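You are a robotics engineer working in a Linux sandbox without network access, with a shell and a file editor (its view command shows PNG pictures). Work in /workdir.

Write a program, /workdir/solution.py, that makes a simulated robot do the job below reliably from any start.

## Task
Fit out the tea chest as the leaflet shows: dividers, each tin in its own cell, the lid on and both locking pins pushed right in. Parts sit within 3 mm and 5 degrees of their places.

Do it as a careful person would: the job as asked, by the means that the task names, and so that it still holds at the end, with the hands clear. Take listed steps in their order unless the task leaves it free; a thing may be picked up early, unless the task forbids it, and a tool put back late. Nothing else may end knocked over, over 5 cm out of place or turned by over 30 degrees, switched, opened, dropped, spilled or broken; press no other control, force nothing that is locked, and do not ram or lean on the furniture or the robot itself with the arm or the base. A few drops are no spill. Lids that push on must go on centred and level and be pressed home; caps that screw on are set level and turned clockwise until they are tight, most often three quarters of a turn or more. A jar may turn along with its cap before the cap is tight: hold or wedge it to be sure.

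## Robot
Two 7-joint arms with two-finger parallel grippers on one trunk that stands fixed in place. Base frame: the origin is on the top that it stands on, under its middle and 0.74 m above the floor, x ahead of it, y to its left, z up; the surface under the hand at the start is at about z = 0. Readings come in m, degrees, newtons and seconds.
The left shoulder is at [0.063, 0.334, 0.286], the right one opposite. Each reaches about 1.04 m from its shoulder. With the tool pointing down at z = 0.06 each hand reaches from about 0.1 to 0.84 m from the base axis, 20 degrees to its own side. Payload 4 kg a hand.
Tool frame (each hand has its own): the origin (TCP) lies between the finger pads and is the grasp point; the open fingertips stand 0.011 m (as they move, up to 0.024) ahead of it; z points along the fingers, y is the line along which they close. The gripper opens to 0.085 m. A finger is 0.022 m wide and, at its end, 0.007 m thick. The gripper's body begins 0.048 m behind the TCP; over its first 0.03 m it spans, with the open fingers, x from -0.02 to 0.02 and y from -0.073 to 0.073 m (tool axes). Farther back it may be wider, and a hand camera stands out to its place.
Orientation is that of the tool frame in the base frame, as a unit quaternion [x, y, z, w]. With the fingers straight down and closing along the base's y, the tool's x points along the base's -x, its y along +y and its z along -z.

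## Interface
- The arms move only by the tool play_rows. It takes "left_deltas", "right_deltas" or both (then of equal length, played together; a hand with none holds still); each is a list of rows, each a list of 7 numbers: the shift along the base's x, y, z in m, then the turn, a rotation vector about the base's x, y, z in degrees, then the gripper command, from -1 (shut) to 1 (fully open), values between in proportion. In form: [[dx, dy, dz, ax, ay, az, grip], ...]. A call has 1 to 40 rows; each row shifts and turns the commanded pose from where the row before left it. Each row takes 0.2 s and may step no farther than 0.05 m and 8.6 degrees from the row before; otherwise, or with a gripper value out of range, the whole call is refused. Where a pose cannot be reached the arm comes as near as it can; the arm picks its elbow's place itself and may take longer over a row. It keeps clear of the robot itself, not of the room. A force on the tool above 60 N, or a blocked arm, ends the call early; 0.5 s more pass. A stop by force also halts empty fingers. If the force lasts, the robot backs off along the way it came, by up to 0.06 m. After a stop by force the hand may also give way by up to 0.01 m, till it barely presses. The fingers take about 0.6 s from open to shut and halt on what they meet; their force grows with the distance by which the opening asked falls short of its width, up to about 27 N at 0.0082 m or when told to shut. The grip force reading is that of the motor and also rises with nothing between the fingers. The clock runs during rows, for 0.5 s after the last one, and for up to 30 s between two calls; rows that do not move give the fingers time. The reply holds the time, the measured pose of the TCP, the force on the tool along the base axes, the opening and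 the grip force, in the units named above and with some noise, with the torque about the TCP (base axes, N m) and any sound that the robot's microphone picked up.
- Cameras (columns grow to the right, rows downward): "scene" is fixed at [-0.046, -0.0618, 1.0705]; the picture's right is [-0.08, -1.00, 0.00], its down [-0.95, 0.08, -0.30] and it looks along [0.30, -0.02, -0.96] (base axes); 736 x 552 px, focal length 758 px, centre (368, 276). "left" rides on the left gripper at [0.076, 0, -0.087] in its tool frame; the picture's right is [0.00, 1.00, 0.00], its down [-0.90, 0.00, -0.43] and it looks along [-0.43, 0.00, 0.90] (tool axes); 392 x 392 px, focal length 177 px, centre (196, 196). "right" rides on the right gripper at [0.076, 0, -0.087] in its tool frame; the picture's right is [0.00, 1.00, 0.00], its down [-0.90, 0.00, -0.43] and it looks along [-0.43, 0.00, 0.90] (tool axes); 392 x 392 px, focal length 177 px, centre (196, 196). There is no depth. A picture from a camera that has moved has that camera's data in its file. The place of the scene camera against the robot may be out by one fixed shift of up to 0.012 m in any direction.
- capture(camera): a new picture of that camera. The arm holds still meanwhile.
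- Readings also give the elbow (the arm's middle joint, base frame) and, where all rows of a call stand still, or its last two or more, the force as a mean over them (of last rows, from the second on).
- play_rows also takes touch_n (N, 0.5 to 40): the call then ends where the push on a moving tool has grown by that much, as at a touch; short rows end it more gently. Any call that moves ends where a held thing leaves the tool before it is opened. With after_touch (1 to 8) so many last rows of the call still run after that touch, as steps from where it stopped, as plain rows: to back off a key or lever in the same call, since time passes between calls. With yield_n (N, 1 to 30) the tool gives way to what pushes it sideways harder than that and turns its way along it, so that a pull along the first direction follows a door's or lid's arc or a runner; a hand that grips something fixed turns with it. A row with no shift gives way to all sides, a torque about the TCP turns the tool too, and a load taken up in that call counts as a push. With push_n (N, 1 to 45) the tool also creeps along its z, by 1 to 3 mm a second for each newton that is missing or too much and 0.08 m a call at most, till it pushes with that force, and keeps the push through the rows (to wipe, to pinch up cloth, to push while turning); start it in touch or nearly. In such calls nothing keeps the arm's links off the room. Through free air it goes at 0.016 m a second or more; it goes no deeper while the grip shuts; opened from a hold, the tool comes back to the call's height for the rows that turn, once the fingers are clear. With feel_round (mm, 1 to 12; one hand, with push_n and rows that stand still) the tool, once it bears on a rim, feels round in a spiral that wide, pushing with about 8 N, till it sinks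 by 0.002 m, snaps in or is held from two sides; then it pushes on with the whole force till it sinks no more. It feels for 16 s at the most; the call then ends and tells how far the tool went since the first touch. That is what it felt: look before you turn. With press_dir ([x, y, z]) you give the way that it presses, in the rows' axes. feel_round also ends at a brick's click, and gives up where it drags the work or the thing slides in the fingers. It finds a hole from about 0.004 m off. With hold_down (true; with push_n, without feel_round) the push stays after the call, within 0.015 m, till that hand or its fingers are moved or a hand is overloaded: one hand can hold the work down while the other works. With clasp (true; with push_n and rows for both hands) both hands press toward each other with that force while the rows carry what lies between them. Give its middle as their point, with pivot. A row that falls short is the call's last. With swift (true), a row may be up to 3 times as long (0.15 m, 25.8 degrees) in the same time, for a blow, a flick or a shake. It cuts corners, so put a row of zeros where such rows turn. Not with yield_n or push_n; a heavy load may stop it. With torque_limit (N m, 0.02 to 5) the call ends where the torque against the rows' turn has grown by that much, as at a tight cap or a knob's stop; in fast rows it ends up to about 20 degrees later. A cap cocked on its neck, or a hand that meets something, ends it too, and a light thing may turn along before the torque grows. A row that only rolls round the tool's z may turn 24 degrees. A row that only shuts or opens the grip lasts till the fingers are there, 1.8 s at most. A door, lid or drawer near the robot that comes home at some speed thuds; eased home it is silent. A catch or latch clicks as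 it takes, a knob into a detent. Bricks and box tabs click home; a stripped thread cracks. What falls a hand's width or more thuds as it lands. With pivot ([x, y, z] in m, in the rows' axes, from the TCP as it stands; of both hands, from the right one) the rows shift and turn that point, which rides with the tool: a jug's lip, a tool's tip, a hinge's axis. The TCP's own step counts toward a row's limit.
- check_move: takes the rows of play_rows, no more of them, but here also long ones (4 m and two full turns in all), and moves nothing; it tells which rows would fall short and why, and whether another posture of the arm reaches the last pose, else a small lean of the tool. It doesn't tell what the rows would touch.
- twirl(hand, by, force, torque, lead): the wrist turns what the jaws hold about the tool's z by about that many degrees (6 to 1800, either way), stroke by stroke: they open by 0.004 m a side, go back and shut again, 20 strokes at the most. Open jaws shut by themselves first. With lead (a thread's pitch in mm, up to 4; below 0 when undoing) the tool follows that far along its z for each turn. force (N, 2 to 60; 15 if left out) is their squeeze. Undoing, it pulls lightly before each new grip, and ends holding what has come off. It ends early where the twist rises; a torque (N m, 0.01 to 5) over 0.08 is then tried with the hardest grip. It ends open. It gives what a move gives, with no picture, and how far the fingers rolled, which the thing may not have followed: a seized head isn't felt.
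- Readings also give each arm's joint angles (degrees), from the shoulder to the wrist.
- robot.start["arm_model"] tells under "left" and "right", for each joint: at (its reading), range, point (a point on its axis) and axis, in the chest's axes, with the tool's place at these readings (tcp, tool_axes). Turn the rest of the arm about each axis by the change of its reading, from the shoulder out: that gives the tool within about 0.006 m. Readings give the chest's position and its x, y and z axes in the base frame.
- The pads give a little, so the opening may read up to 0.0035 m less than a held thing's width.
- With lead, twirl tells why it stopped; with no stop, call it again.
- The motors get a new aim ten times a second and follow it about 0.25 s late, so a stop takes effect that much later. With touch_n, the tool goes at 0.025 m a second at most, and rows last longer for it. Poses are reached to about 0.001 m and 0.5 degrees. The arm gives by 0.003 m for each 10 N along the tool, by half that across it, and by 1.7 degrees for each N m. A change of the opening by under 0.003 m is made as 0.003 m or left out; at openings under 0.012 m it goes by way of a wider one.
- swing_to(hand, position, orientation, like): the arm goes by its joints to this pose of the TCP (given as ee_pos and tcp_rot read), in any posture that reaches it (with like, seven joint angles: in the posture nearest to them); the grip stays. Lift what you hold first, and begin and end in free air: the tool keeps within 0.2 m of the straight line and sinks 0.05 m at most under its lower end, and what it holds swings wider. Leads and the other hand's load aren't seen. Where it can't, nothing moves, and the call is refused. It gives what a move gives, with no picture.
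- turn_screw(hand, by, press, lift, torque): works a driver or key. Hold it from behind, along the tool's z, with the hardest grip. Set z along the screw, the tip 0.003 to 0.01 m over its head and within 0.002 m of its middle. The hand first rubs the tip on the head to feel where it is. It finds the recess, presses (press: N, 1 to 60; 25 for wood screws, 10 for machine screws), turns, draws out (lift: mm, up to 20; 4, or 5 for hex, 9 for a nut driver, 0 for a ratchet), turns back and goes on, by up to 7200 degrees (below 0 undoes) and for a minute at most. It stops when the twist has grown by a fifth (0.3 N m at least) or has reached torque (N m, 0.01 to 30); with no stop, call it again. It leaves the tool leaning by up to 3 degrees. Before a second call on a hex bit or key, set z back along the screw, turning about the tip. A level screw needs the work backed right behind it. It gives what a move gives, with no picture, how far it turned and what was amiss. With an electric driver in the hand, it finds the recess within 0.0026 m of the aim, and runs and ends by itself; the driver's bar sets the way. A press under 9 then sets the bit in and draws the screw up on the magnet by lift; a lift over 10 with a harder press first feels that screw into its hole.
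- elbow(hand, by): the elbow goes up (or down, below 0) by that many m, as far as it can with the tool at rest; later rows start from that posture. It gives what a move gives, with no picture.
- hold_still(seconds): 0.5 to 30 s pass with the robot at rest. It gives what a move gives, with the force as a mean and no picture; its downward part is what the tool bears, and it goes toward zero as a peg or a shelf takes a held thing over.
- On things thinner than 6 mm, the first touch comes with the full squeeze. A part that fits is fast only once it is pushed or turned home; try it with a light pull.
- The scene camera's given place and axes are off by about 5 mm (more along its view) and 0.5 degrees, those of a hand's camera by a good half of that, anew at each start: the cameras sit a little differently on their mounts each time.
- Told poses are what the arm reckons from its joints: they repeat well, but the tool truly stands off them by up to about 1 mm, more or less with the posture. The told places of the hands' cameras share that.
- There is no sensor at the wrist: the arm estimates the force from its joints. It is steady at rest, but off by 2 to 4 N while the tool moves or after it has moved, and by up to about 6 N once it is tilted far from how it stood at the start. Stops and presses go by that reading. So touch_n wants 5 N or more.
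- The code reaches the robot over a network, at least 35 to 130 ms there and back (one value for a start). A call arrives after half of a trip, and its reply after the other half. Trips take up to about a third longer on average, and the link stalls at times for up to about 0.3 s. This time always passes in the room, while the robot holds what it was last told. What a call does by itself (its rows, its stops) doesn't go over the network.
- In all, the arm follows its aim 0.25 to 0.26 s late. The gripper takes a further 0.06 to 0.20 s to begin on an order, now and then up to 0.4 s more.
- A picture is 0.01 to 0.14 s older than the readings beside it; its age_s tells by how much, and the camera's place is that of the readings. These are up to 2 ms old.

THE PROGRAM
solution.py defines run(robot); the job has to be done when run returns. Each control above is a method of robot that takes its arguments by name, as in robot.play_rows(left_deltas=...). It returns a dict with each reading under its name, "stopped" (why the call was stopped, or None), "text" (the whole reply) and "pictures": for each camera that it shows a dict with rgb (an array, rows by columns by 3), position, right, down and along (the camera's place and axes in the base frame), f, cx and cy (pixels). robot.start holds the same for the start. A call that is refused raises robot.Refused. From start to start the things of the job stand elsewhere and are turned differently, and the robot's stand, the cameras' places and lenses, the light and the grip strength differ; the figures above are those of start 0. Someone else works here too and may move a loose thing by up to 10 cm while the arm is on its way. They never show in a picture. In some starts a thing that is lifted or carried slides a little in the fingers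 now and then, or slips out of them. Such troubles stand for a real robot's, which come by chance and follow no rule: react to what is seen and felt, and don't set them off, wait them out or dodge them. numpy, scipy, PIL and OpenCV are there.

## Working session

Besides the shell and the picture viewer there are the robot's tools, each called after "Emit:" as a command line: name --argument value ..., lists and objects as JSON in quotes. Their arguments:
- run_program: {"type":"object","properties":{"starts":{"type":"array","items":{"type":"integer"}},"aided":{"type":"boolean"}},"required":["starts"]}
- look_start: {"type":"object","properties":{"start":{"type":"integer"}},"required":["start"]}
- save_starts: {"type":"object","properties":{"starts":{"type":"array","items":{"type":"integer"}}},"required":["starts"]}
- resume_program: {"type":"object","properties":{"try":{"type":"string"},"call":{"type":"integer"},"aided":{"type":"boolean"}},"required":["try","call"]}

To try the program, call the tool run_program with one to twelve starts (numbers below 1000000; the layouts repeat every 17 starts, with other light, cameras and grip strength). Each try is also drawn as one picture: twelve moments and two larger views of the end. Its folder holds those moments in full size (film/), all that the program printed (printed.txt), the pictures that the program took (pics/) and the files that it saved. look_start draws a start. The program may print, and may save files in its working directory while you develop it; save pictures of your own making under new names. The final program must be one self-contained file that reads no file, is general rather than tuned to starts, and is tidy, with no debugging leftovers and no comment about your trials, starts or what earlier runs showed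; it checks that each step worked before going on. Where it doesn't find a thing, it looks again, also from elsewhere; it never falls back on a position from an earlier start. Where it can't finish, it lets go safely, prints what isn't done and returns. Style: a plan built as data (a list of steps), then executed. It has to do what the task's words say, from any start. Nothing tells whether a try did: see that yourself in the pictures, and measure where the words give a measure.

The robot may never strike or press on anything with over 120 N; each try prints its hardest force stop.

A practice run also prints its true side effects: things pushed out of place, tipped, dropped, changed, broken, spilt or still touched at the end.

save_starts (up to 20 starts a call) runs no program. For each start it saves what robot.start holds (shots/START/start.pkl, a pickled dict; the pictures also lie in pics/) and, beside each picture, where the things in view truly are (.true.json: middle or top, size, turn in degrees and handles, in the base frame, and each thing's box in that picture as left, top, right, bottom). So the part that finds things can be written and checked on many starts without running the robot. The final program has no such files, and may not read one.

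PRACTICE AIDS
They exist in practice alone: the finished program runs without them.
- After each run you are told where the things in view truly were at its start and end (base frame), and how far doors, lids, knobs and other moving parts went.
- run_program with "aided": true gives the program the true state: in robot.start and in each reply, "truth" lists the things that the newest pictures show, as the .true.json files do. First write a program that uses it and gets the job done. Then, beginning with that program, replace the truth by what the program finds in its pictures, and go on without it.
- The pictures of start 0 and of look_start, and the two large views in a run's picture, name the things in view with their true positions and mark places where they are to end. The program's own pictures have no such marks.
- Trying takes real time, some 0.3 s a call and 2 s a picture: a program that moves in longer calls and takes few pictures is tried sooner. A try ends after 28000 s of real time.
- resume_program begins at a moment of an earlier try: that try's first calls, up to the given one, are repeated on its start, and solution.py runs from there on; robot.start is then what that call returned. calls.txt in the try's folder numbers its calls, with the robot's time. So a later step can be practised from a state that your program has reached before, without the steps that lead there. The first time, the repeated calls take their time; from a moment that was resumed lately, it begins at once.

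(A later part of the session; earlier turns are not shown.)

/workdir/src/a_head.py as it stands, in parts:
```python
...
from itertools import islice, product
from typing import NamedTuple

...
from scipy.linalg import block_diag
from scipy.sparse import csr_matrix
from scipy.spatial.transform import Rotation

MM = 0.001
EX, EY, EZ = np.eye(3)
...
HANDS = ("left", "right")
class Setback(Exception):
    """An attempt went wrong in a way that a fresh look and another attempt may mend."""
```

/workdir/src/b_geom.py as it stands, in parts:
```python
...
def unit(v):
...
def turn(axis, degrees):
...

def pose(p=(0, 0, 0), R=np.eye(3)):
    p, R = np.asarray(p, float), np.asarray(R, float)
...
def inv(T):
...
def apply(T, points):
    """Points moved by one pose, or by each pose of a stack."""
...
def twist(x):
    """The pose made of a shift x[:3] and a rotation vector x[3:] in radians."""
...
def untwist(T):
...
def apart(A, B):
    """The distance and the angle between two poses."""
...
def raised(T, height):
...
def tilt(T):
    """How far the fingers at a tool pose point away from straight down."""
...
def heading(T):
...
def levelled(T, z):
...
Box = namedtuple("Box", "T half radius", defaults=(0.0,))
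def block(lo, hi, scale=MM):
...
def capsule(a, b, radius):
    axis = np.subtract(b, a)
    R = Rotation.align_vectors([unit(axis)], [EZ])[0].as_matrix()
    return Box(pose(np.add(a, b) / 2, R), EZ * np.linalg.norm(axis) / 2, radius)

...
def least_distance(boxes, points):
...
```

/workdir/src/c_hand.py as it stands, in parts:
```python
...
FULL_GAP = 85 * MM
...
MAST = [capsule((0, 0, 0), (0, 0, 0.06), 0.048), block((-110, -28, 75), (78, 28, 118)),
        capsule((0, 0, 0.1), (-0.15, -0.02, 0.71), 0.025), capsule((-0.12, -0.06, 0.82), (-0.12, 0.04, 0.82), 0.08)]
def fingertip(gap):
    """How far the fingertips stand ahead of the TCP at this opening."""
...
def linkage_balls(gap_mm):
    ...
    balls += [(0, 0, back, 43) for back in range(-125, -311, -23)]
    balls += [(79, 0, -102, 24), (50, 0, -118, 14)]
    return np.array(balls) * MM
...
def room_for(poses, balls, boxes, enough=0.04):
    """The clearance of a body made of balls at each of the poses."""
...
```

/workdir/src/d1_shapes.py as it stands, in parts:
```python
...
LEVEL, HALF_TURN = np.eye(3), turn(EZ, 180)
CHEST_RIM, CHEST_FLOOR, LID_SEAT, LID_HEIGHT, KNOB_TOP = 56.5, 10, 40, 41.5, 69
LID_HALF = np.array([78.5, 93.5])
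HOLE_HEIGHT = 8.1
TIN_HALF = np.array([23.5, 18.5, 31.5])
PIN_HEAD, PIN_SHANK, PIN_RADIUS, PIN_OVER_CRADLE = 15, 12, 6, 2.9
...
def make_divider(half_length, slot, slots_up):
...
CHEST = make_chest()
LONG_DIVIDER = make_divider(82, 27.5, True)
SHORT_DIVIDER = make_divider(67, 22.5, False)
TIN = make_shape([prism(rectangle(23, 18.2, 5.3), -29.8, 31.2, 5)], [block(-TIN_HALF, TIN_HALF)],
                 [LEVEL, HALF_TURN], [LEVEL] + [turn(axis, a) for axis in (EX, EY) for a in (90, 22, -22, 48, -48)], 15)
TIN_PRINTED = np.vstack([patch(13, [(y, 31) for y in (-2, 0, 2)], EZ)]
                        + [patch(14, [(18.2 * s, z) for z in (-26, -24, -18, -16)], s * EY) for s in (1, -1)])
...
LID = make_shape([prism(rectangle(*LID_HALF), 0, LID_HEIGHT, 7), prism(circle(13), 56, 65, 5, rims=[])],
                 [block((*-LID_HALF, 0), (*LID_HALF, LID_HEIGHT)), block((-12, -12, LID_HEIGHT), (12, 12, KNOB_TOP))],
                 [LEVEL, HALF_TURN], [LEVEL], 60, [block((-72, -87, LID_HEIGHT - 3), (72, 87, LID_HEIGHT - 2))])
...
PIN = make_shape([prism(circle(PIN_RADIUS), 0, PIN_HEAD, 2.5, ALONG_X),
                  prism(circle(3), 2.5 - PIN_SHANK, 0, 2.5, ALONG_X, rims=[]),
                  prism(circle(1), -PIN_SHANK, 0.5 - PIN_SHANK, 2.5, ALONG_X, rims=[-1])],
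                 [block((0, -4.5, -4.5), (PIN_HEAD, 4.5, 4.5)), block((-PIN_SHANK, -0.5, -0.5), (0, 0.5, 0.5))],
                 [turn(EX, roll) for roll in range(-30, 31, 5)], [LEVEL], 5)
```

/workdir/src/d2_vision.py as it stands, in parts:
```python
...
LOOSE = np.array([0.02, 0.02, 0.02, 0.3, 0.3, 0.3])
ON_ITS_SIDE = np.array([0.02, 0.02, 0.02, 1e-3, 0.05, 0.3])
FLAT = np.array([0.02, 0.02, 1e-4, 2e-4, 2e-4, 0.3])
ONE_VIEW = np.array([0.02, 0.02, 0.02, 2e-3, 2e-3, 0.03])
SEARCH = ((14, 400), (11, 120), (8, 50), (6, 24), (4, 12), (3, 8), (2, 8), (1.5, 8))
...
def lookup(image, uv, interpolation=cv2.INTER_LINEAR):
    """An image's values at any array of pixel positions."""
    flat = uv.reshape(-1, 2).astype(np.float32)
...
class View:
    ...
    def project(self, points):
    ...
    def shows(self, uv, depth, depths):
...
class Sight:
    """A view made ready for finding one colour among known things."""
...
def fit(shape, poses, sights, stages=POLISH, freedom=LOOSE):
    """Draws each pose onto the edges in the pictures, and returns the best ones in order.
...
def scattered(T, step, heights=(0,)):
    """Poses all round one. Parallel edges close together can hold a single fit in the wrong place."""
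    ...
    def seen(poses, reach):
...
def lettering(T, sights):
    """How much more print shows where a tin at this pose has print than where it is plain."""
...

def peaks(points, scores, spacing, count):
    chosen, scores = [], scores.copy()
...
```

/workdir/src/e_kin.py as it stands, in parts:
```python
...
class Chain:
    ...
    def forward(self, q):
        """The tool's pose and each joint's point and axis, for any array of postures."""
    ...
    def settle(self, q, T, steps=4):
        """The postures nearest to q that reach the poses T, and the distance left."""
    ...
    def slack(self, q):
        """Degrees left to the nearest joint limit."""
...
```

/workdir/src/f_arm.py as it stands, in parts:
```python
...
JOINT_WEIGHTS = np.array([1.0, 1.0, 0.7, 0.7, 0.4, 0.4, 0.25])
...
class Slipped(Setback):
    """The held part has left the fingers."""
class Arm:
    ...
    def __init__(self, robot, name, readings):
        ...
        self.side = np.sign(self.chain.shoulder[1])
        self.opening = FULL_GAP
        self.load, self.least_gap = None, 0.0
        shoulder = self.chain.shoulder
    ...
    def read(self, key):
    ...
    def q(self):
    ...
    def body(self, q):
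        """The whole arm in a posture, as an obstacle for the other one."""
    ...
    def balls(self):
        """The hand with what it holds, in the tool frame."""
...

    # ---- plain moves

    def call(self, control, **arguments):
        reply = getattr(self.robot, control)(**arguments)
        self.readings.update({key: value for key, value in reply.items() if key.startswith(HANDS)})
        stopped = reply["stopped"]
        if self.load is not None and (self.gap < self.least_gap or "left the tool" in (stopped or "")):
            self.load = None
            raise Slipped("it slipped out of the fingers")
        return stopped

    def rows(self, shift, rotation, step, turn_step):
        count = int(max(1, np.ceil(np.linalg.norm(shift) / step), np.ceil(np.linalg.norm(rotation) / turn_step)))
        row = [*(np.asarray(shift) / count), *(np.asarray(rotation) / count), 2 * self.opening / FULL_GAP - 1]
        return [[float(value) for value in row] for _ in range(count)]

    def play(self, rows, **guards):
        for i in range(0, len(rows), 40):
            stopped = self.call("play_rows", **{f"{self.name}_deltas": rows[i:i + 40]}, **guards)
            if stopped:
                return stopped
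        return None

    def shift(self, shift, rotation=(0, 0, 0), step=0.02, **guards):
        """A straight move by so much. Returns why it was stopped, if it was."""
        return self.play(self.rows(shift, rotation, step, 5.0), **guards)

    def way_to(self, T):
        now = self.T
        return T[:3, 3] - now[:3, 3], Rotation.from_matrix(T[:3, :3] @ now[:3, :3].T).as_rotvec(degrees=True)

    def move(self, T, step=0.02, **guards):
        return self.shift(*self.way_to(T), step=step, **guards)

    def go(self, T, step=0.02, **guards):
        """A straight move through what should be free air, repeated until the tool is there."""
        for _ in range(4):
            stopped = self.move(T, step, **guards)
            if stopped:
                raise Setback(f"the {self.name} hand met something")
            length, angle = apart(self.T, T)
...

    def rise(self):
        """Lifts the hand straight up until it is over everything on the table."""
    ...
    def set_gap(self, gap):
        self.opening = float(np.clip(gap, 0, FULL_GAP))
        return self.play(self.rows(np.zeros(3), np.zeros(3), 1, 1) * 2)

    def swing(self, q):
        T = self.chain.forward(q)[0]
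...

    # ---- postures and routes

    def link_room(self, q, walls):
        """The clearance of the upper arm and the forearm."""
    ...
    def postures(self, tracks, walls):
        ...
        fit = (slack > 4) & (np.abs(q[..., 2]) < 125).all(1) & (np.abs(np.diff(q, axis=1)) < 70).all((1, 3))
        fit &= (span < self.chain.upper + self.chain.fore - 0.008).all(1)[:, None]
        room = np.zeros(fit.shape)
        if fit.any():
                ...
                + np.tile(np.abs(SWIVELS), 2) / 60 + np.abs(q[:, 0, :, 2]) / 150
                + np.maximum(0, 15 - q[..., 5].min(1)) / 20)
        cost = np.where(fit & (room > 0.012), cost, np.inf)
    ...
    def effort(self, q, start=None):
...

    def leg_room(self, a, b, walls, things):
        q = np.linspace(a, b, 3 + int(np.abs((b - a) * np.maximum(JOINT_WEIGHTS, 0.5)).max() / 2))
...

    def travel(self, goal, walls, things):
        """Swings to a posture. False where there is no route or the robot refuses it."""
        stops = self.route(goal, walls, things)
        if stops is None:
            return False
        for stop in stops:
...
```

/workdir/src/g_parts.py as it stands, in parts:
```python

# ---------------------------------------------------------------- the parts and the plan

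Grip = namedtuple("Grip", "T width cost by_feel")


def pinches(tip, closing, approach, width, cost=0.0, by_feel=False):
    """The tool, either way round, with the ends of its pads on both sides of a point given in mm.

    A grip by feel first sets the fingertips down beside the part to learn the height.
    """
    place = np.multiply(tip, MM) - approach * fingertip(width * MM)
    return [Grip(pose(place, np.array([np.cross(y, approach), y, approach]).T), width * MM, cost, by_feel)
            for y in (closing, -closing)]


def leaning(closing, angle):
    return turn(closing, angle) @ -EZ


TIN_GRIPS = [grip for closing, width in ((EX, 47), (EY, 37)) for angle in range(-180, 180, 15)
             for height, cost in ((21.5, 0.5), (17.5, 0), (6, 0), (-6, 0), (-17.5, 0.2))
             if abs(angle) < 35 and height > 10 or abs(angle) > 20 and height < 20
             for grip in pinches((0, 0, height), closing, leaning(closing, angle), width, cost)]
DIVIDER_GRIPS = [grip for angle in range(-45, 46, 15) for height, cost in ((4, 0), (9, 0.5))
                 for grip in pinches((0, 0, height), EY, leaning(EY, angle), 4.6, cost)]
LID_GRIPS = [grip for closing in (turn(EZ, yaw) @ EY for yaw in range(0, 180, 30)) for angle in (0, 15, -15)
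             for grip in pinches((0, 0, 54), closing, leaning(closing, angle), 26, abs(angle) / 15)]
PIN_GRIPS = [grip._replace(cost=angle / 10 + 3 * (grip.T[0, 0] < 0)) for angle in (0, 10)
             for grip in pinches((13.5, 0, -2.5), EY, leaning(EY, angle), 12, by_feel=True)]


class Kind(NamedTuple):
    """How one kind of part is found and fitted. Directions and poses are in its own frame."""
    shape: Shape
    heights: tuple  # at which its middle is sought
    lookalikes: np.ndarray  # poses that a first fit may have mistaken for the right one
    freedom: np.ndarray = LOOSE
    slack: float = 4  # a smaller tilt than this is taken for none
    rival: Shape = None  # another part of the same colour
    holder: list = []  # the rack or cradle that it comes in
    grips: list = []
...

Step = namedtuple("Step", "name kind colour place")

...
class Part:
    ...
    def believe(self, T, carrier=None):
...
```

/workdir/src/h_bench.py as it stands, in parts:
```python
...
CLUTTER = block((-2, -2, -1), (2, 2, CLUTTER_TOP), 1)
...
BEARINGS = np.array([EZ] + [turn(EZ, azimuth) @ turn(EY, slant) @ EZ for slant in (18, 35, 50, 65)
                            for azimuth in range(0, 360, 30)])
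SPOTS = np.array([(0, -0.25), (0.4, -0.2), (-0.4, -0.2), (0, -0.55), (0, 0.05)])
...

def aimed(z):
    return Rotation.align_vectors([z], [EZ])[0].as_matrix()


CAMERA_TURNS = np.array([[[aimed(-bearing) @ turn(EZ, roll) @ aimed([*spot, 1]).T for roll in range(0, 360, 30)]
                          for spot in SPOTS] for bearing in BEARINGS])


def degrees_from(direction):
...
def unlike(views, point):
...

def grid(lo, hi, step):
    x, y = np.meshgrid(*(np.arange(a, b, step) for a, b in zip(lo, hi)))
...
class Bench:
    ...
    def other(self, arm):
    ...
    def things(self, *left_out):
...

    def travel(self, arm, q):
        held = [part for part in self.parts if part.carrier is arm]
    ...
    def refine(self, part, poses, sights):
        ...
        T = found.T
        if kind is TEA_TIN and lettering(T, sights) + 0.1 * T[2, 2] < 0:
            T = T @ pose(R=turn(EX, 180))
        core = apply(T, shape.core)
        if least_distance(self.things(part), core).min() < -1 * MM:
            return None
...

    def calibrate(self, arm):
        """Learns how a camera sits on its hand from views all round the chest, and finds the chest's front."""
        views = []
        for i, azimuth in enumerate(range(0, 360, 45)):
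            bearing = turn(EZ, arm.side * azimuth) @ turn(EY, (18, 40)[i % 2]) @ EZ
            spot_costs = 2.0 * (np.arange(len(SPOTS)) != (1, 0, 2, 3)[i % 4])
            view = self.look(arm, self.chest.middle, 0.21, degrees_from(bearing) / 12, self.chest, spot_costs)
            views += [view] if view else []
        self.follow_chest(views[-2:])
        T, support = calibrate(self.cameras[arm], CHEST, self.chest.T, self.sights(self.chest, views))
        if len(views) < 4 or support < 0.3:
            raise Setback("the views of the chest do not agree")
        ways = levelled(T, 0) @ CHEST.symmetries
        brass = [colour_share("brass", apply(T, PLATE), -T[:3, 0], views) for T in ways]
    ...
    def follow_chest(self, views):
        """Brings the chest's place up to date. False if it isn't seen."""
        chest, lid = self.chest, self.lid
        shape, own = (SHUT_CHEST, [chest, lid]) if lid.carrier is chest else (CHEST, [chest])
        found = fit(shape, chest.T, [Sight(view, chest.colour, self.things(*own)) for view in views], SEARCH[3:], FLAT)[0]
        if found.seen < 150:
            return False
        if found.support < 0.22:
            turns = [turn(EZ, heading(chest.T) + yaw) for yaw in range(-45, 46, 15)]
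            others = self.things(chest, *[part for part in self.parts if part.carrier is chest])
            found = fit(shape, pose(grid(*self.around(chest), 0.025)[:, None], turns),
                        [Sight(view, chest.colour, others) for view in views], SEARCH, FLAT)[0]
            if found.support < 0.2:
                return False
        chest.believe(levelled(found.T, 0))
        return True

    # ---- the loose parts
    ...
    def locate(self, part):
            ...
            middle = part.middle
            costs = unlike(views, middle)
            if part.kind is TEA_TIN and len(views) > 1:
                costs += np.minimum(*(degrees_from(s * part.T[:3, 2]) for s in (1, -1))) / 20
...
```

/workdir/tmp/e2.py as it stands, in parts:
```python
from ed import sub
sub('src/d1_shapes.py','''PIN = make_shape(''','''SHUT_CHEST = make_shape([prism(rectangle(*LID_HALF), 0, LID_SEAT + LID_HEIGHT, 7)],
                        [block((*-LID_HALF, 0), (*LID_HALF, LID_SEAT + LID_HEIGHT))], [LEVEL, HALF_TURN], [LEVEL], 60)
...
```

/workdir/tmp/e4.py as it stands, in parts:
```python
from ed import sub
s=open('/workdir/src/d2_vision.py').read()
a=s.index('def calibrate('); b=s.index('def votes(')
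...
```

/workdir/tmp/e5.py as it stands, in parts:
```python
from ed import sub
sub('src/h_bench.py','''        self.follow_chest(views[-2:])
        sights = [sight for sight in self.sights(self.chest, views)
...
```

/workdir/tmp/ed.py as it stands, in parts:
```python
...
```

View /workdir/tmp/a.png

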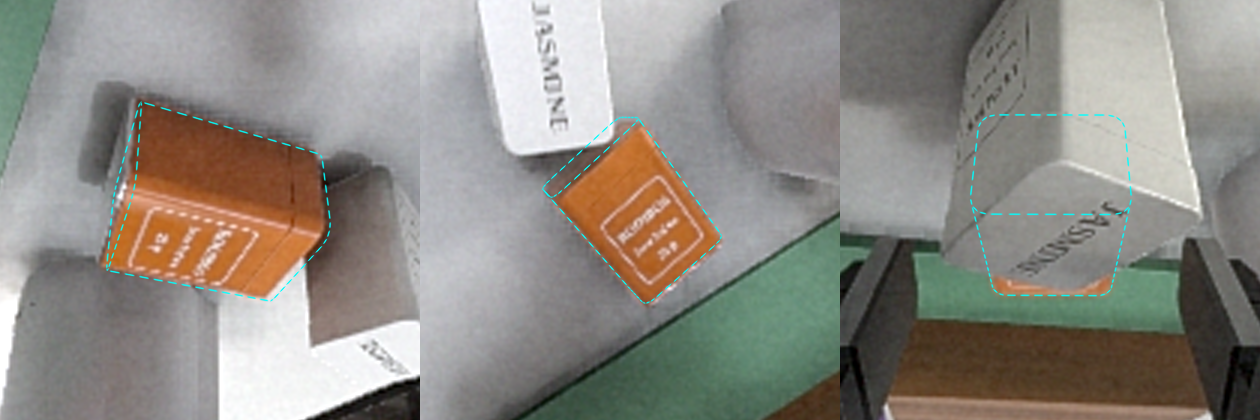

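```bash
cd /workdir && mkdir -p bak && cp -r src bak/src_ctx5 && cat > tmp/v1.py <<'E'
from ed import sub
sub('src/a_head.py',"from scipy.sparse import csr_matrix\n","from scipy.sparse import csr_matrix\nfrom scipy.sparse.csgraph import dijkstra\n")
sub('src/b_geom.py','''def pose(p=(0, 0, 0)''','''def aimed(z):
    """A rotation that turns the z axis into this direction."""
    return Rotation.align_vectors([unit(z)], [EZ])[0].as_matrix()


def pose(p=(0, 0, 0)''')
sub('src/b_geom.py','''    R = Rotation.align_vectors([unit(axis)], [EZ])[0].as_matrix()
    return Box(pose(np.add(a, b) / 2, R), EZ''','''    return Box(pose(np.add(a, b) / 2, aimed(axis)), EZ''')
sub('src/h_bench.py','''

def aimed(z):
    return Rotation.align_vectors([z], [EZ])[0].as_matrix()


CAMERA_TURNS''','''CAMERA_TURNS''')
sub('src/c_hand.py','(79, 0, -102, 24)','(79, 0, -102, 31)')
s=open('/workdir/src/f_arm.py').read()
a=s.index('    # ---- plain moves'); b=s.index('    def rise(self):')
s=s[:a]+'''    # ---- plain moves

    def call(self, control, **arguments):
        reply = getattr(self.robot, control)(**arguments)
        self.readings.update({key: value for key, value in reply.items() if key.startswith(HANDS)})
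        self.aim, stopped = self.T, reply["stopped"]
        if self.load is not None and (self.gap < self.least_gap or "left the tool" in (stopped or "")):
            self.load = None
            raise Slipped("it slipped out of the fingers")
        return stopped

    def rows(self, shift, rotation, step, sway):
        count = int(max(2, np.ceil(np.linalg.norm(shift) / step), np.ceil(np.linalg.norm(rotation) / 5)))
        k = np.arange(count + 1)[:, None]
        path = k / count * shift
        if sway:
            round_line = np.c_[np.cos(k * np.pi / 4), np.sin(k * np.pi / 4)] @ aimed(shift)[:, :2].T
            path += sway * np.minimum(1, np.minimum(k, count - k) / 3) * round_line
        rest = [*(np.array(rotation) / count), 2 * self.opening / FULL_GAP - 1]
        return [[float(value) for value in (*row, *rest)] for row in np.diff(path, axis=0)]

    def shift(self, shift, rotation=(0, 0, 0), step=0.02, sway=0.0, **guards):
        """A move by so much, straight or swaying round its line. Returns why it was stopped, if it was.

        The tool comes to rest a little off its aim each time, so the aim is reckoned over several moves.
        """
        turned = Rotation.from_rotvec(rotation, degrees=True).as_matrix() @ self.aim[:3, :3]
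        expected, rows = pose(self.aim[:3, 3] + shift, turned), self.rows(shift, rotation, step, sway)
        for i in range(0, len(rows), 40):
            stopped = self.call("play_rows", **{f"{self.name}_deltas": rows[i:i + 40]}, **guards)
            if stopped:
                return stopped
        length, angle = apart(expected, self.T)
        if length < 1.5 * MM and angle < 1:
            self.aim = expected @ twist(0.45 * untwist(inv(expected) @ self.T))
        return None

    def move(self, T, **guards):
        rotation = Rotation.from_matrix(T[:3, :3] @ self.aim[:3, :3].T).as_rotvec(degrees=True)
        return self.shift(T[:3, 3] - self.aim[:3, 3], rotation, **guards)

    def go(self, T, **guards):
        """A straight move through what should be free air, repeated until the tool is there."""
        for _ in range(3):
            if self.move(T, **guards):
                raise Setback(f"the {self.name} hand met something")
            length, angle = apart(self.aim, T)
            if length < 0.45 * MM and angle < 0.25:
                return
        if length > 2 * MM or angle > 1.5:
            raise Setback(f"the {self.name} hand fell short of its aim")

'''+s[b:]
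s=s.replace('''        return self.play(self.rows(np.zeros(3), np.zeros(3), 1, 1) * 2)''','''        self.shift(np.zeros(3))''')
s=s.replace('''        self.opening = FULL_GAP
''','''        self.aim, self.opening = self.T, FULL_GAP
''')
a=s.index('    def leg_room(self'); b=s.index('    def travel(self')
s=s[:a]+'''    def room(self, q, walls, things):
        """The clearance of the whole arm in each of some postures."""
        hand = room_for(self.chain.forward(q)[0], self.balls(), walls + things + self.column, 0.025)
        return np.minimum(hand, self.link_room(q, walls))

    def waypoints(self, ends):
        """Postures by way of which one end may be reached from the other."""
        T = self.chain.forward(ends)[0]
        inward = unit((self.chain.shoulder + (0.35, -0.1 * self.side, 0) - T[:, :3, 3]) * (1, 1, 0))
        postures = []
        for height, pull in ((0.03, 0), (0.07, 0.02), (0.12, 0.06), (0.2, 0.12)):
            high = self.chain.settle(ends, pose(height * EZ + pull * inward) @ T, 8)[0]
            middle = high.mean(0)
            postures += [*high, self.chain.settle(middle, raised(self.chain.forward(middle)[0], height), 8)[0]]
        for swing, lean, bend in ((0, 5, 95), (35, 10, 90), (60, 10, 85), (15, -5, 70), (0, -12, 50)):
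            ready = np.array([-self.side * swing, lean, 0, bend, 0, 80, 0]) * self.chain.signs
            postures += [np.r_[ready[:6], wrist] for wrist in ends[:, 6]]
        chance = np.random.default_rng(0)
        between = ends[0] + chance.uniform(size=(60, 1)) * (ends[1] - ends[0])
        postures = np.vstack([postures, between + chance.normal(0, 22, between.shape)])
        return postures[self.chain.slack(postures) > 2]

    def route(self, goal, walls, things):
        """The shortest chain of postures that leads to the goal with room to spare, or None."""
        ends = np.array([self.q, goal])
        vias = self.waypoints(ends)
        stops = np.vstack([ends, vias[self.room(vias, walls, things) > 0.018]])
        needs = np.minimum(0.012, self.room(stops, walls, things) - 2 * MM)
        lengths, clear = self.effort(stops[:, None], stops) + 0.15, set()
        for _ in range(200):
            onward, path = dijkstra(lengths, indices=1, return_predecessors=True)[1], [0]
            if onward[0] < 0:
                break
            while path[-1] != 1:
                path.append(onward[path[-1]])
            for a, b in sorted(set(zip(path, path[1:])) - clear):
                count = 3 + int(np.abs((stops[b] - stops[a]) * np.maximum(JOINT_WEIGHTS, 0.5)).max() / 2)
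                if self.room(np.linspace(stops[a], stops[b], count), walls, things).min() < needs[[a, b]].min():
                    lengths[a, b] = lengths[b, a] = np.inf
                    break
                clear.add((a, b))
            else:
                return stops[path[1:]]
        return None

'''+s[b:]
s=s.replace('''        fit &= (span < self.chain.upper + self.chain.fore - 0.008).all(1)[:, None]
''','''        stretch = self.chain.upper + self.chain.fore - span.max(1)[:, None]
        fit &= stretch > 0.012
''').replace('''                + np.maximum(0, 15 - q[..., 5].min(1)) / 20)''','''                + np.maximum(0, 15 - q[..., 5].min(1)) / 20 + np.maximum(0, 0.03 - stretch) * 60)''')
open('/workdir/src/f_arm.py','w').write(s)
E
python3 tmp/v1.py; cat > tmp/u5.py <<'E'
from off import *
r=Run('013_start4')
for n in range(606,618):
    name,kw,rep=r.L[n]
    if 'left_ee_pos' in rep:
        b=r.bench(n); a=b.arms[0]; T=a.T; print(n,name,T[:3,3]*1000,'stretch %.3f'%(a.chain.upper+a.chain.fore-np.linalg.norm(T[:3,3]-a.chain.hand*T[:3,2]-a.chain.shoulder)),a.q,np.sum(kw.get('left_deltas',[[0]*7]),0)[:3]*1000)
E
python3 tmp/u5.py; grep -n "no way there" runs/013_start15/dev.txt | head; grep -B6 "RECOVER Setback('the .* arm finds no way there" runs/013_start15/dev.txt | cut -c1-150
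```

```text
606 play_rows [ 163.6 -418.9   61.8] stretch 0.165 [ 68.3  58.   -7.1  79.1 -73.8  21.1 104.8] [-1.31  0.33  0.14]
607 play_rows [ 163.  -419.8   61.8] stretch 0.166 [ 67.7  58.3  -8.1  79.3 -74.7  20.7 106.2] [-0.11 -0.57 -0.06]
608 play_rows [ 163.9 -420.1   61.4] stretch 0.165 [ 67.7  58.3  -7.9  79.1 -74.5  20.9 105.9] [ 0.49  0.33 -0.06]
610 play_rows [ 164.2 -419.1   62. ] stretch 0.166 [ 67.5  58.2  -8.1  79.3 -74.6  20.7 106.2] [-0.5   1.3   0.97]
611 play_rows [ 163.8 -419.3   62.4] stretch 0.166 [ 67.6  58.2  -8.1  79.3 -74.6  20.8 106.1] [-0.8   0.3   0.37]
612 play_rows [ 163.7 -419.3   62.3] stretch 0.166 [ 67.6  58.2  -8.1  79.3 -74.6  20.8 106.1] [-0.4   0.5  -0.03]
613 play_rows [ 163.8 -419.3   62.3] stretch 0.166 [ 67.6  58.2  -8.1  79.3 -74.6  20.8 106.1] [-0.3   0.5   0.07]
614 play_rows [ 163.8 -419.3   62.3] stretch 0.166 [ 67.6  58.2  -8.1  79.3 -74.6  20.8 106.1] [ -9.44 -26.3  -28.21]
615 play_rows [ 163.8 -419.3   62.3] stretch 0.166 [ 67.6  58.2  -8.1  79.3 -74.6  20.8 106.1] [ -9.44 -26.3  -28.21]
616 play_rows [ 163.8 -419.3   62.3] stretch 0.166 [ 67.6  58.2  -8.1  79.3 -74.6  20.8 106.1] [ -9.44 -26.3  -28.21]
617 play_rows [ 163.7 -419.3   62.3] stretch 0.166 [ 67.6  58.2  -8.1  79.3 -74.6  20.8 106.1] [ -9.44 -26.3  -28.21]
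188:[761 1227s c62] RECOVER Setback('the right arm finds no way there')
189:[763 1230s c62] PRINT black tin: the right arm finds no way there
410:[1442 2152s c93] REFUSED swing_to it found no way there; nothing moved
411:[1442 2152s c93] RECOVER Setback('the left arm finds no way there')
414:[1453 2165s c93] PRINT right pin: the left arm finds no way there
[754 1211s c58]   shortfall 0.6 [ 0.1 -1.8  0.1] [-0.2  1.1 -0.4] | truth d=[-1.6 -1.8 -0.4] y-89.0 t0
[754 1211s c58] confirm True
[754 1211s c58] fit_in orange tin True
[754 1211s c58] ===== black tin
[760 1223s c58] locate [  68.9 -437.1   33.6] y50.8 t0.0 2 views merit 0.52 | truth d=[-0.1  0.9  1.6] y50.0 t0
[760 1223s c60] choose right cost 4.8 tilts 45/45 w37 open55 drop0 home=False [ 79.6 101.8  29.8] y180.0 t0.0
[761 1227s c62] RECOVER Setback('the right arm finds no way there')
--
[1411 2098s c92] ===== right pin
[1417 2109s c92] locate [ 402.8 -331.5   19. ] y93.8 t0.0 2 views merit 0.55 | truth d=[-2.2 -0.5 -0. ] y94.0 t0
[1417 2109s c92] choose left cost 3.4 tilts 10/10 w12 open19 drop0 home=True [ 283.  -249.3   48.1] y-90.4 t0.0
[1437 2146s c93]    stop: stopped in row 7 (left hand): the force on the tool changed by as much as was asked [ 402.2 -313.6   39.7] F [-0.4, 0.1, 3.0
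[1441 2151s c93] picked gap 11.5 held-nominal [ 0.6 -0.3 -0.5] | truth d=[ 0.2 -0.2  0.6] y94.0 t1
[1442 2152s c93] REFUSED swing_to it found no way there; nothing moved
[1442 2152s c93] RECOVER Setback('the left arm finds no way there')
```

```bash
cd /workdir && cat > tmp/u5.py <<'E'
from off import *
r=Run('013_start4'); b=r.bench(614); a,o=b.arms
W=o.body(o.q)
for i,w in enumerate(W[:4]): print(i,'hand %.3f'%room_for(a.T,a.balls(),[w],.1),'links %.3f'%a.link_room(a.q,[w]))
B=a.balls(); d=least_distance(W,apply(a.T,B[:,:3]))-B[:,3]; print(B[d.argmin()]*1000, apply(a.T,B[d.argmin(),:3])*1000,o.q)
print(r.L[614][2].get('text','')[:300])
r=Run('013_start15')
for n,(name,kw,rep) in r.ref:
    b=r.bench(n); a=b.arms[HANDS.index(kw['hand'])]; o=b.other(a); q=np.array(kw['like']); print(n,rep['refused'],a.q,q,a.T[:3,3],kw['position'])
    Q=np.linspace(a.q,q,8); print(a.room(Q,o.body(o.q)+MAST,[]), a.chain.forward(Q)[0][:,2,3])
r=Run('013_start2')
for n,(name,kw,rep) in r.ref:
    b=r.bench(n); a=b.arms[HANDS.index(kw['hand'])]; o=b.other(a); q=np.array(kw['like']); print(n,rep['refused'],a.q,q,a.T[:3,3],kw['position'])
    Q=np.linspace(a.q,q,8); print(a.room(Q,o.body(o.q)+MAST,[]), a.chain.forward(Q)[0][:,2,3])
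E
python3 tmp/u5.py; grep -h REFUSED runs/01*/dev.txt | cut -d']' -f2 | sort | uniq -c
```

```text
0 hand 0.006 links 0.040
1 hand 0.017 links 0.040
2 hand 0.041 links 0.040
3 hand 0.100 links 0.040
[  7.    63.88 -86.35   8.  ] [ 121.76 -345.23  128.13] [ -1.1 -11.8  -0.7  49.7  -0.4  62.3  13.1]

1442 it found no way there; nothing moved [  60.7   60.9    2.8   33.6   -7.2   76.7 -151.7] [71.44 68.07  0.01 23.06  3.25 98.39 18.99] [ 0.4  -0.31  0.16] [0.2830745965402795, -0.28434641404071187, 0.13207991615075554]
[0.03 0.03 0.03 0.03 0.03 0.03 0.03 0.03] [0.16 0.15 0.15 0.14 0.14 0.14 0.13 0.13]
568 it found no way there; nothing moved [ 15.5  40.9  -2.6  82.5 -10.2  73.8 107. ] [ -0. -12.   0.  50.   0.  62. 107.] [0.47 0.14 0.14] [0.47087882013160987, 0.3287437810932311, 0.8916047440576967]
[0.03 0.03 0.03 0.03 0.03 0.03 0.03 0.03] [0.14 0.22 0.31 0.42 0.54 0.66 0.78 0.89]
      7  REFUSED swing_to it found no way there; nothing moved
```

```bash
cd /workdir
cat > tmp/v2.py <<'E'
from ed import sub
s=open('/workdir/src/f_arm.py').read()
a=s.index('    def swing(self'); b=s.index('    # ---- postures and routes')
s=s[:a]+'''    def swing(self, q, splits=2):
        """Goes to a posture by the joints, in halves if the way is long or refused. False if that fails too."""
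        T, halfway = self.chain.forward(q)[0], (self.q + q) / 2
        if np.abs(q - self.q)[:6].max() > 65:
            return self.swing(halfway, splits) and self.swing(q, splits)
        try:
            stopped = self.call("swing_to", hand=self.name, position=T[:3, 3].tolist(),
                                orientation=Rotation.from_matrix(T[:3, :3]).as_quat().tolist(), like=q.tolist())
        except self.robot.Refused:
            return splits > 0 and self.swing(halfway, splits - 1) and self.swing(q, splits - 1)
        if stopped:
            raise Setback(f"the {self.name} arm was stopped on its way")
        return np.abs(q - self.q).max() < 30

'''+s[b:]
a=s.index('    def travel(self')
s=s[:a]+'''    def travel(self, goal, walls, things):
        """Swings to a posture. False where there is no route or the robot refuses it."""
        stops = self.route(goal, walls, things)
        return stops is not None and all(self.swing(q) for q in stops)
'''
open('/workdir/src/f_arm.py','w').write(s)
E
python3 tmp/v2.py; cat > tmp/u6.py <<'E'
from off import *
d=[]
for run in ('013_start3','013_start15','013_start8','013_start4','013_start1'):
  r=Run(run)
  for n,(name,kw,rep) in enumerate(r.L):
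    if name=='swing_to' and not rep['stopped']: d.append(np.abs(np.array(rep[kw['hand']+'_joint angles'])-kw['like']).max())
d=np.array(d); print(len(d),np.percentile(d,[50,90,99,100]),np.sort(d)[-12:])
for run,n,P in (('013_start8',600,pose((-.0767,-.1057,.0298),turn(EZ,-45))),('013_start8',724,pose((-.0767,.1043,.0298),turn(EZ,-90))),('013_start15',760,None)):
    r=Run(run); b=r.bench(n); p=b.current; arm=b.arms[1]
    if P is None:
        p.believe(pose((.0689,-.4371,.0336),turn(EZ,50.8))); t=time.time(); m=Chooser(b,p,[]).choose(); print(m.arm.name,m.cost,time.time()-t); arm=m.arm; tr=pick_track(p,m.grip,m.opening)
    else:
        T0=pose((.065,.220,.0185),turn(EZ,100)@turn(EX,90))
        g=min([(g,T) for T in (T0,T0@pose(R=turn(EY,180)),T0@pose(R=turn(EX,180)),T0@pose(R=HALF_TURN)) for g in TIN_GRIPS],key=lambda x:apart(x[1]@x[0].T,arm.T)[1]+tilt(P@x[0].T)/10)[0]
        tr=place_track(p,inv(g.T),g.width,P,False); arm.load=with_load(p,inv(g.T),0)[-len(p.shape.hull):]; p.believe(None)
    q,c=arm.postures(tr[None],b.walls(arm,True)); t=time.time(); goal=arm.chain.settle(q[0],tr[0])[0]
    R=arm.route(goal,b.walls(arm,True),b.things()+[CLUTTER]); print(run,n,c,arm.q,goal,time.time()-t,'\n',R)
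E
python3 tmp/u6.py
```

```text
1555 [ 1.19  3.6   9.13 24.88] [10.07 10.14 11.5  12.26 12.95 13.66 13.77 13.8  14.35 14.96 16.53 24.88]
013_start8 600 [0.76] [  89.    49.   -36.    80.9   56.9   77.9 -130.7] [158.81  39.93 -23.79 126.33  48.93  81.87   2.21] 11.292203187942505 
 None
013_start8 724 [0.37] [ 87.4  49.2 -37.4  81.2  57.9  78.1  49.6] [ 142.67   58.35   17.64   69.93   28.87   94.84 -136.31] 1.4281952381134033 
 None
right 4.1699896583895795 1.839820146560669
013_start15 760 [0.19] [-43.1  40.7   0.6 120.9  11.3  71.7   4.9] [-52.29  33.29   0.08 125.32  10.12  65.95   5.26] 0.21999025344848633 
 [[-52.29  33.29   0.08 125.32  10.12  65.95   5.26]]
```

```bash
cd /workdir && cat > tmp/v3.py <<'E'
from ed import sub
sub('src/f_arm.py','''        for swing, lean, bend in ((0, 5, 95), (35, 10, 90), (60, 10, 85), (15, -5, 70), (0, -12, 50)):
            ready = np.array([-self.side * swing, lean, 0, bend, 0, 80, 0]) * self.chain.signs
            postures += [np.r_[ready[:6], wrist] for wrist in ends[:, 6]]
''','''        for (lean, bend), swing in product(((10, 90), (-15, 115), (-12, 50)), (0, 0.5, 1)):
            ready = np.array([0, lean, 0, bend, 0, 80, 0]) * self.chain.signs
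            postures += [np.r_[swing * end[0], ready[1:6], end[6]] for end in ends]
''')
sub('src/f_arm.py','size=(60, 1)','size=(40, 1)')
sub('src/f_arm.py','for _ in range(200):','for _ in range(150):')
# ---- shapes
sub('src/d1_shapes.py','HOLE_HEIGHT = 8.1','HOLE_HEIGHT = 8.6')
sub('src/d1_shapes.py','''SHORT_DIVIDER = make_divider(67, 22.5, False)
''','''SHORT_DIVIDER = make_divider(67, 22.5, False)
LONG_SLOTS, SHORT_SLOTS = (np.array([(x, 0, up * z) for x in (slot, -slot) for z in range(4, 17, 3)]) * MM
                           for slot, up in ((27.5, 1), (22.5, -1)))
''')
# ---- vision
sub('src/d2_vision.py','''def peaks(points''','''def notches(slots, T, sights):
    """How much less wood shows in a divider's slots than where they would be if it lay the other way up."""
    total, count = 0.0, 0.3
    for sight in sights:
        uv, depth = sight.view.project(apply(T, np.array([slots, slots * (1, 1, -1)])))
        facing = abs(T[:3, 1] @ sight.view.bearing(T[:3, 3]))
        weight = sight.view.shows(uv, depth, sight.depths).all(0) * facing * (0.2 / depth[0]) ** 2
        gap, wood = lookup(sight.likeness, uv)
        total, count = total + weight @ (wood - gap), count + weight.sum()
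    return total / count


def peaks(points''')
s=open('/workdir/src/g_parts.py').read()
a=s.index('Step = namedtuple')
s='''

# ---------------------------------------------------------------- the parts and the plan

class Grip(NamedTuple):
    T: np.ndarray  # the tool in the part's frame
    width: float
    cost: float
    by_feel: bool  # the fingertips first feel for what the part lies on
    give: float  # how much less than the width the shut fingers may read


def pinches(tip, closing, approach, width, cost=0.0, by_feel=False, give=3.6):
    """The tool, either way round, with the ends of its pads on both sides of a point. All in mm."""
    place = np.multiply(tip, MM) - approach * fingertip(width * MM)
    return [Grip(pose(place, np.array([np.cross(y, approach), y, approach]).T), width * MM, cost, by_feel, give * MM)
            for y in (closing, -closing)]


def leaning(closing, angle):
    return turn(closing, angle) @ -EZ


def end_grips(x):
    """Grips that leave a divider's middle free: across its edges from either side, and by its faces."""
    across = [pinches((x * end, 2.3 * side, 0), EZ, side * EY, 40, 0, True) for end, side in product((1, -1), (1, -1))]
    faces = [pinches((x * end, 0, z), EY, leaning(EY, angle), 4.6, 0.5) for end in (1, -1)
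             for z, angles in ((6, range(-60, 61, 30)), (-6, (120, 150, -150, -120))) for angle in angles]
    return [grip for pair in across + faces for grip in pair]


TIN_GRIPS = [grip for closing, width in ((EX, 47), (EY, 37)) for angle in range(-180, 180, 15)
             for height, cost in ((21.5, 0.5), (17.5, 0), (6, 0), (-6, 0), (-17.5, 0.2))
             if abs(angle) < 35 and height > 10 or abs(angle) > 20 and height < 20
             for grip in pinches((0, 0, height), closing, leaning(closing, angle), width, cost)]
TIN_GRIPS += [grip for approach in (turn(EZ, angle) @ EX for angle in range(0, 360, 15))
              for grip in pinches(0 * approach, EZ, approach, 63, 0.5)]
DIVIDER_GRIPS = [grip for angle in range(-45, 46, 15) for height, cost in ((4, 0), (9, 0.5))
                 for grip in pinches((0, 0, height), EY, leaning(EY, angle), 4.6, cost)]
LID_GRIPS = [grip for closing in (turn(EZ, yaw) @ EY for yaw in range(0, 180, 30)) for angle in (0, 15, -15)
             for grip in pinches((0, 0, 54), closing, leaning(closing, angle), 26, abs(angle) / 15)]
PIN_GRIPS = [grip._replace(cost=angle / 10 + 3 * (grip.T[0, 0] < 0)) for angle in (0, 10)
             for grip in pinches((13.5, 0, -2.5), EY, leaning(EY, angle), 12, by_feel=True)]


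class Kind(NamedTuple):
    """How one kind of part is found and fitted. Directions and poses are in its own frame."""
    shape: Shape
    heights: tuple  # at which its middle is sought
    lookalikes: np.ndarray  # poses that a first fit may have mistaken for the right one
    freedom: np.ndarray = LOOSE
    seated_freedom: np.ndarray = LOOSE
    slack: float = 4  # a smaller tilt than this is taken for none
    face: np.ndarray = 0 * EY  # the normal of a face that should not be seen edge-on
    way_up: Callable = None  # from a pose and sights; below zero if the part lies the other way up
    rival: Shape = None  # another part of the same colour
    holder: list = []  # the rack or cradle that it comes in
    grips: list = []
    passing_grips: list = []  # from which the other hand can take it over
    openings: tuple = (18 * MM, 9 * MM)  # how much wider than the part the fingers come to it
    blind_strokes: int = 0  # how many are tried before the other camera measures the part in the fingers
    way_out: np.ndarray = EZ
    stroke: float = 0.06  # from outside its place to home
    mouth: tuple = (0.05, 0.036)  # how far short of home it may catch, in stages
    sways: tuple = (0, 0, 0.8 * MM, 1.2 * MM, 1.6 * MM)  # through that stretch, stroke by stroke
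    inside: float = 0.013  # this near to home it cannot have caught on the way in
    firm: float = 16  # newtons that press it home
    push_point: tuple = (0, 0, 0)  # for the shut fingertips, in mm


QUARTER_TURNS = pose(R=[LEVEL, turn(EZ, 90)])
THE_CHEST = Kind(CHEST, (0.035,), QUARTER_TURNS, FLAT)
LONG = Kind(LONG_DIVIDER, (0.006, 0.022, 0.04), pose(np.outer(np.arange(-70, 71, 10) * MM, EX)), face=EY,
            way_up=lambda T, sights: notches(LONG_SLOTS, T, sights) + 0.25 * T[2, 2], rival=SHORT_DIVIDER,
            holder=[block((35 * end, -23, -29), (47 * end, 23, -8)) for end in (1, -1)],
            grips=DIVIDER_GRIPS, passing_grips=end_grips(55), push_point=(0, 0, 20))
SHORT = LONG._replace(shape=SHORT_DIVIDER, rival=LONG_DIVIDER, passing_grips=end_grips(52),
                      way_up=lambda T, sights: notches(SHORT_SLOTS, T, sights) + 0.25 * T[2, 2])
TEA_TIN = Kind(TIN, (0.025, 0.044, 0.062, 0.071), QUARTER_TURNS,
               way_up=lambda T, sights: lettering(T, sights) + 0.1 * T[2, 2], grips=TIN_GRIPS, blind_strokes=1,
               push_point=(0, 0, TIN_HALF[2]))
THE_LID = Kind(LID, (0.04,), QUARTER_TURNS, slack=2, grips=LID_GRIPS, openings=(26 * MM,), stroke=0.04,
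               mouth=(0.02, 0.01), inside=0.006, push_point=(0, 0, KNOB_TOP))
LOCKING_PIN = Kind(PIN, (0.006, 0.018), pose([0 * EX, PIN_HEAD * MM * EX], [LEVEL, HALF_TURN]), ON_ITS_SIDE,
                   IN_ITS_HOLE, 14, holder=[block((2, -12, -19), (13, 12, -7))], grips=PIN_GRIPS, openings=(7 * MM,),
                   blind_strokes=3, way_out=EX, stroke=0.018, mouth=(13.5 * MM, 7.5 * MM, 1.5 * MM),
                   sways=(0.8 * MM, 1.2 * MM, 1.6 * MM), inside=3.5 * MM, firm=10, push_point=(PIN_HEAD + 11, 0, -7))

'''+s[a:]
open('/workdir/src/g_parts.py','w').write(s)
sub('src/a_head.py','from typing import NamedTuple','from typing import Callable, NamedTuple')
sub('src/d2_vision.py','FLAT = np','IN_ITS_HOLE = np.array([0.01, 4e-4, 2e-4, 1e-3, 0.05, 0.02])\nFLAT = np')
# ---- bench
sub('src/h_bench.py','''        if kind is TEA_TIN and lettering(T, sights) + 0.1 * T[2, 2] < 0:
            T = T @ pose(R=turn(EX, 180))
        core = apply(T, shape.core)
        if least_distance(self.things(part), core).min() < -1 * MM:''','''        if kind.way_up and kind.way_up(T, sights) < 0:
            T = T @ pose(R=turn(EX, 180))
        if least_distance(self.things(part) + MAST, apply(T, shape.core)).min() < -1 * MM:''')
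sub('src/h_bench.py','''        """Learns how a camera sits on its hand from views all round the chest, and finds the chest's front."""
        views = []
        for i, azimuth in enumerate(range(0, 360, 45)):
            bearing = turn(EZ, arm.side * azimuth) @ turn(EY, (18, 40)[i % 2]) @ EZ
            spot_costs = 2.0 * (np.arange(len(SPOTS)) != (1, 0, 2, 3)[i % 4])
            view = self.look(arm, self.chest.middle, 0.21, degrees_from(bearing) / 12, self.chest, spot_costs)
            views += [view] if view else []
        self.follow_chest(views[-2:])
        T, support = calibrate(self.cameras[arm], CHEST, self.chest.T, self.sights(self.chest, views))
        if len(views) < 4 or support < 0.3:
            raise Setback("the views of the chest do not agree")
''','''        """Learns how a camera sits on its hand from views all round the chest, and finds the chest's front."""
        for start in (0, 30, 60):
            self.cameras[arm].correction = np.eye(4)
            views = self.circle_chest(arm, start)
            if len(views) > 3:
                self.follow_chest(views[-2:])
                T, support = calibrate(self.cameras[arm], CHEST, self.chest.T, self.sights(self.chest, views))
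                if support > 0.3:
                    break
        else:
            raise Setback("the views of the chest do not agree")
''')
sub('src/h_bench.py','''    def calibrate(self, arm):''','''    def circle_chest(self, arm, start):
        """Views from all round the chest, which show it in different parts of the picture."""
        views = []
        for i, azimuth in enumerate(range(start, start + 360, 45)):
            bearing = turn(EZ, arm.side * azimuth) @ turn(EY, (18, 40)[i % 2]) @ EZ
            spot_costs = 2.0 * (np.arange(len(SPOTS)) != (1, 0, 2, 3)[i % 4])
            views.append(self.look(arm, self.chest.middle, 0.21, degrees_from(bearing) / 12, self.chest, spot_costs))
        return [view for view in views if view]

    def calibrate(self, arm):''')
sub('src/h_bench.py','''        """Brings the chest's place up to date. False if it isn't seen."""''','''        """Brings the chest's place up to date, if these views show enough of it."""''')
sub('src/h_bench.py','''        found = fit(shape, chest.T, [Sight(view, chest.colour, self.things(*own)) for view in views], SEARCH[3:], FLAT)[0]
        if found.seen < 150:
            return False
        if found.support < 0.22:
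            turns = [turn(EZ, heading(chest.T) + yaw) for yaw in range(-45, 46, 15)]
            others = self.things(chest, *[part for part in self.parts if part.carrier is chest])
            found = fit(shape, pose(grid(*self.around(chest), 0.025)[:, None], turns),
                        [Sight(view, chest.colour, others) for view in views], SEARCH, FLAT)[0]
            if found.support < 0.2:
                return False
        chest.believe(levelled(found.T, 0))
        return True
''','''        sights = [Sight(view, chest.colour, self.things(*own)) for view in views]
        found = fit(shape, chest.T, sights, SEARCH[3:], FLAT)[0]
        if found.seen < 150:
            return
        shifted = fit(shape, scattered(chest.T, 4 * MM), sights, SEARCH[3:], FLAT)[0]
        if weight(shifted) > 1.25 * max(weight(found), 20):
            found = shifted
        if found.support < 0.2:
            turns = [turn(EZ, heading(chest.T) + yaw) for yaw in range(-45, 46, 15)]
            others = self.things(chest, *[part for part in self.parts if part.carrier is chest])
            found = fit(shape, pose(grid(*self.around(chest), 0.025)[:, None], turns),
                        [Sight(view, chest.colour, others) for view in views], SEARCH, FLAT)[0]
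        if found.support > 0.2:
            chest.believe(levelled(found.T, 0))
''')
sub('src/h_bench.py','''            costs = unlike(views, middle)
''','''            costs = unlike(views, middle) + edge_on(part)
''')
sub('src/h_bench.py','''def grid(lo''','''def edge_on(part):
    """A cost for each bearing along which a flat part would show little more than its edge."""
    return 8 * np.maximum(0, 0.45 - np.abs(BEARINGS @ part.T[:3, :3] @ part.kind.face))


def grid(lo''')
E
python3 tmp/v3.py; sed -i 's/^for run in (.013_start3.*$/for run in ():/; /^d=np.array(d)/d' tmp/u6.py; python3 tmp/u6.py
```

```text
013_start8 600 [0.76] [  89.    49.   -36.    80.9   56.9   77.9 -130.7] [158.81  39.93 -23.79 126.33  48.93  81.87   2.21] 1.217292308807373 
 [[  89.    -15.     -0.    115.     -0.     80.   -130.7 ]
 [ 153.45   15.85  -29.39  130.11   40.82   92.01   18.81]
 [ 158.81   39.93  -23.79  126.33   48.93   81.87    2.21]]
013_start8 724 [0.37] [ 87.4  49.2 -37.4  81.2  57.9  78.1  49.6] [ 142.67   58.35   17.64   69.93   28.87   94.84 -136.31] 1.3686153888702393 
 None
right 4.1699896583895795 1.8570199012756348
013_start15 760 [0.19] [-43.1  40.7   0.6 120.9  11.3  71.7   4.9] [-52.29  33.29   0.08 125.32  10.12  65.95   5.26] 0.1513822078704834 
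 [[-52.29  33.29   0.08 125.32  10.12  65.95   5.26]]
```

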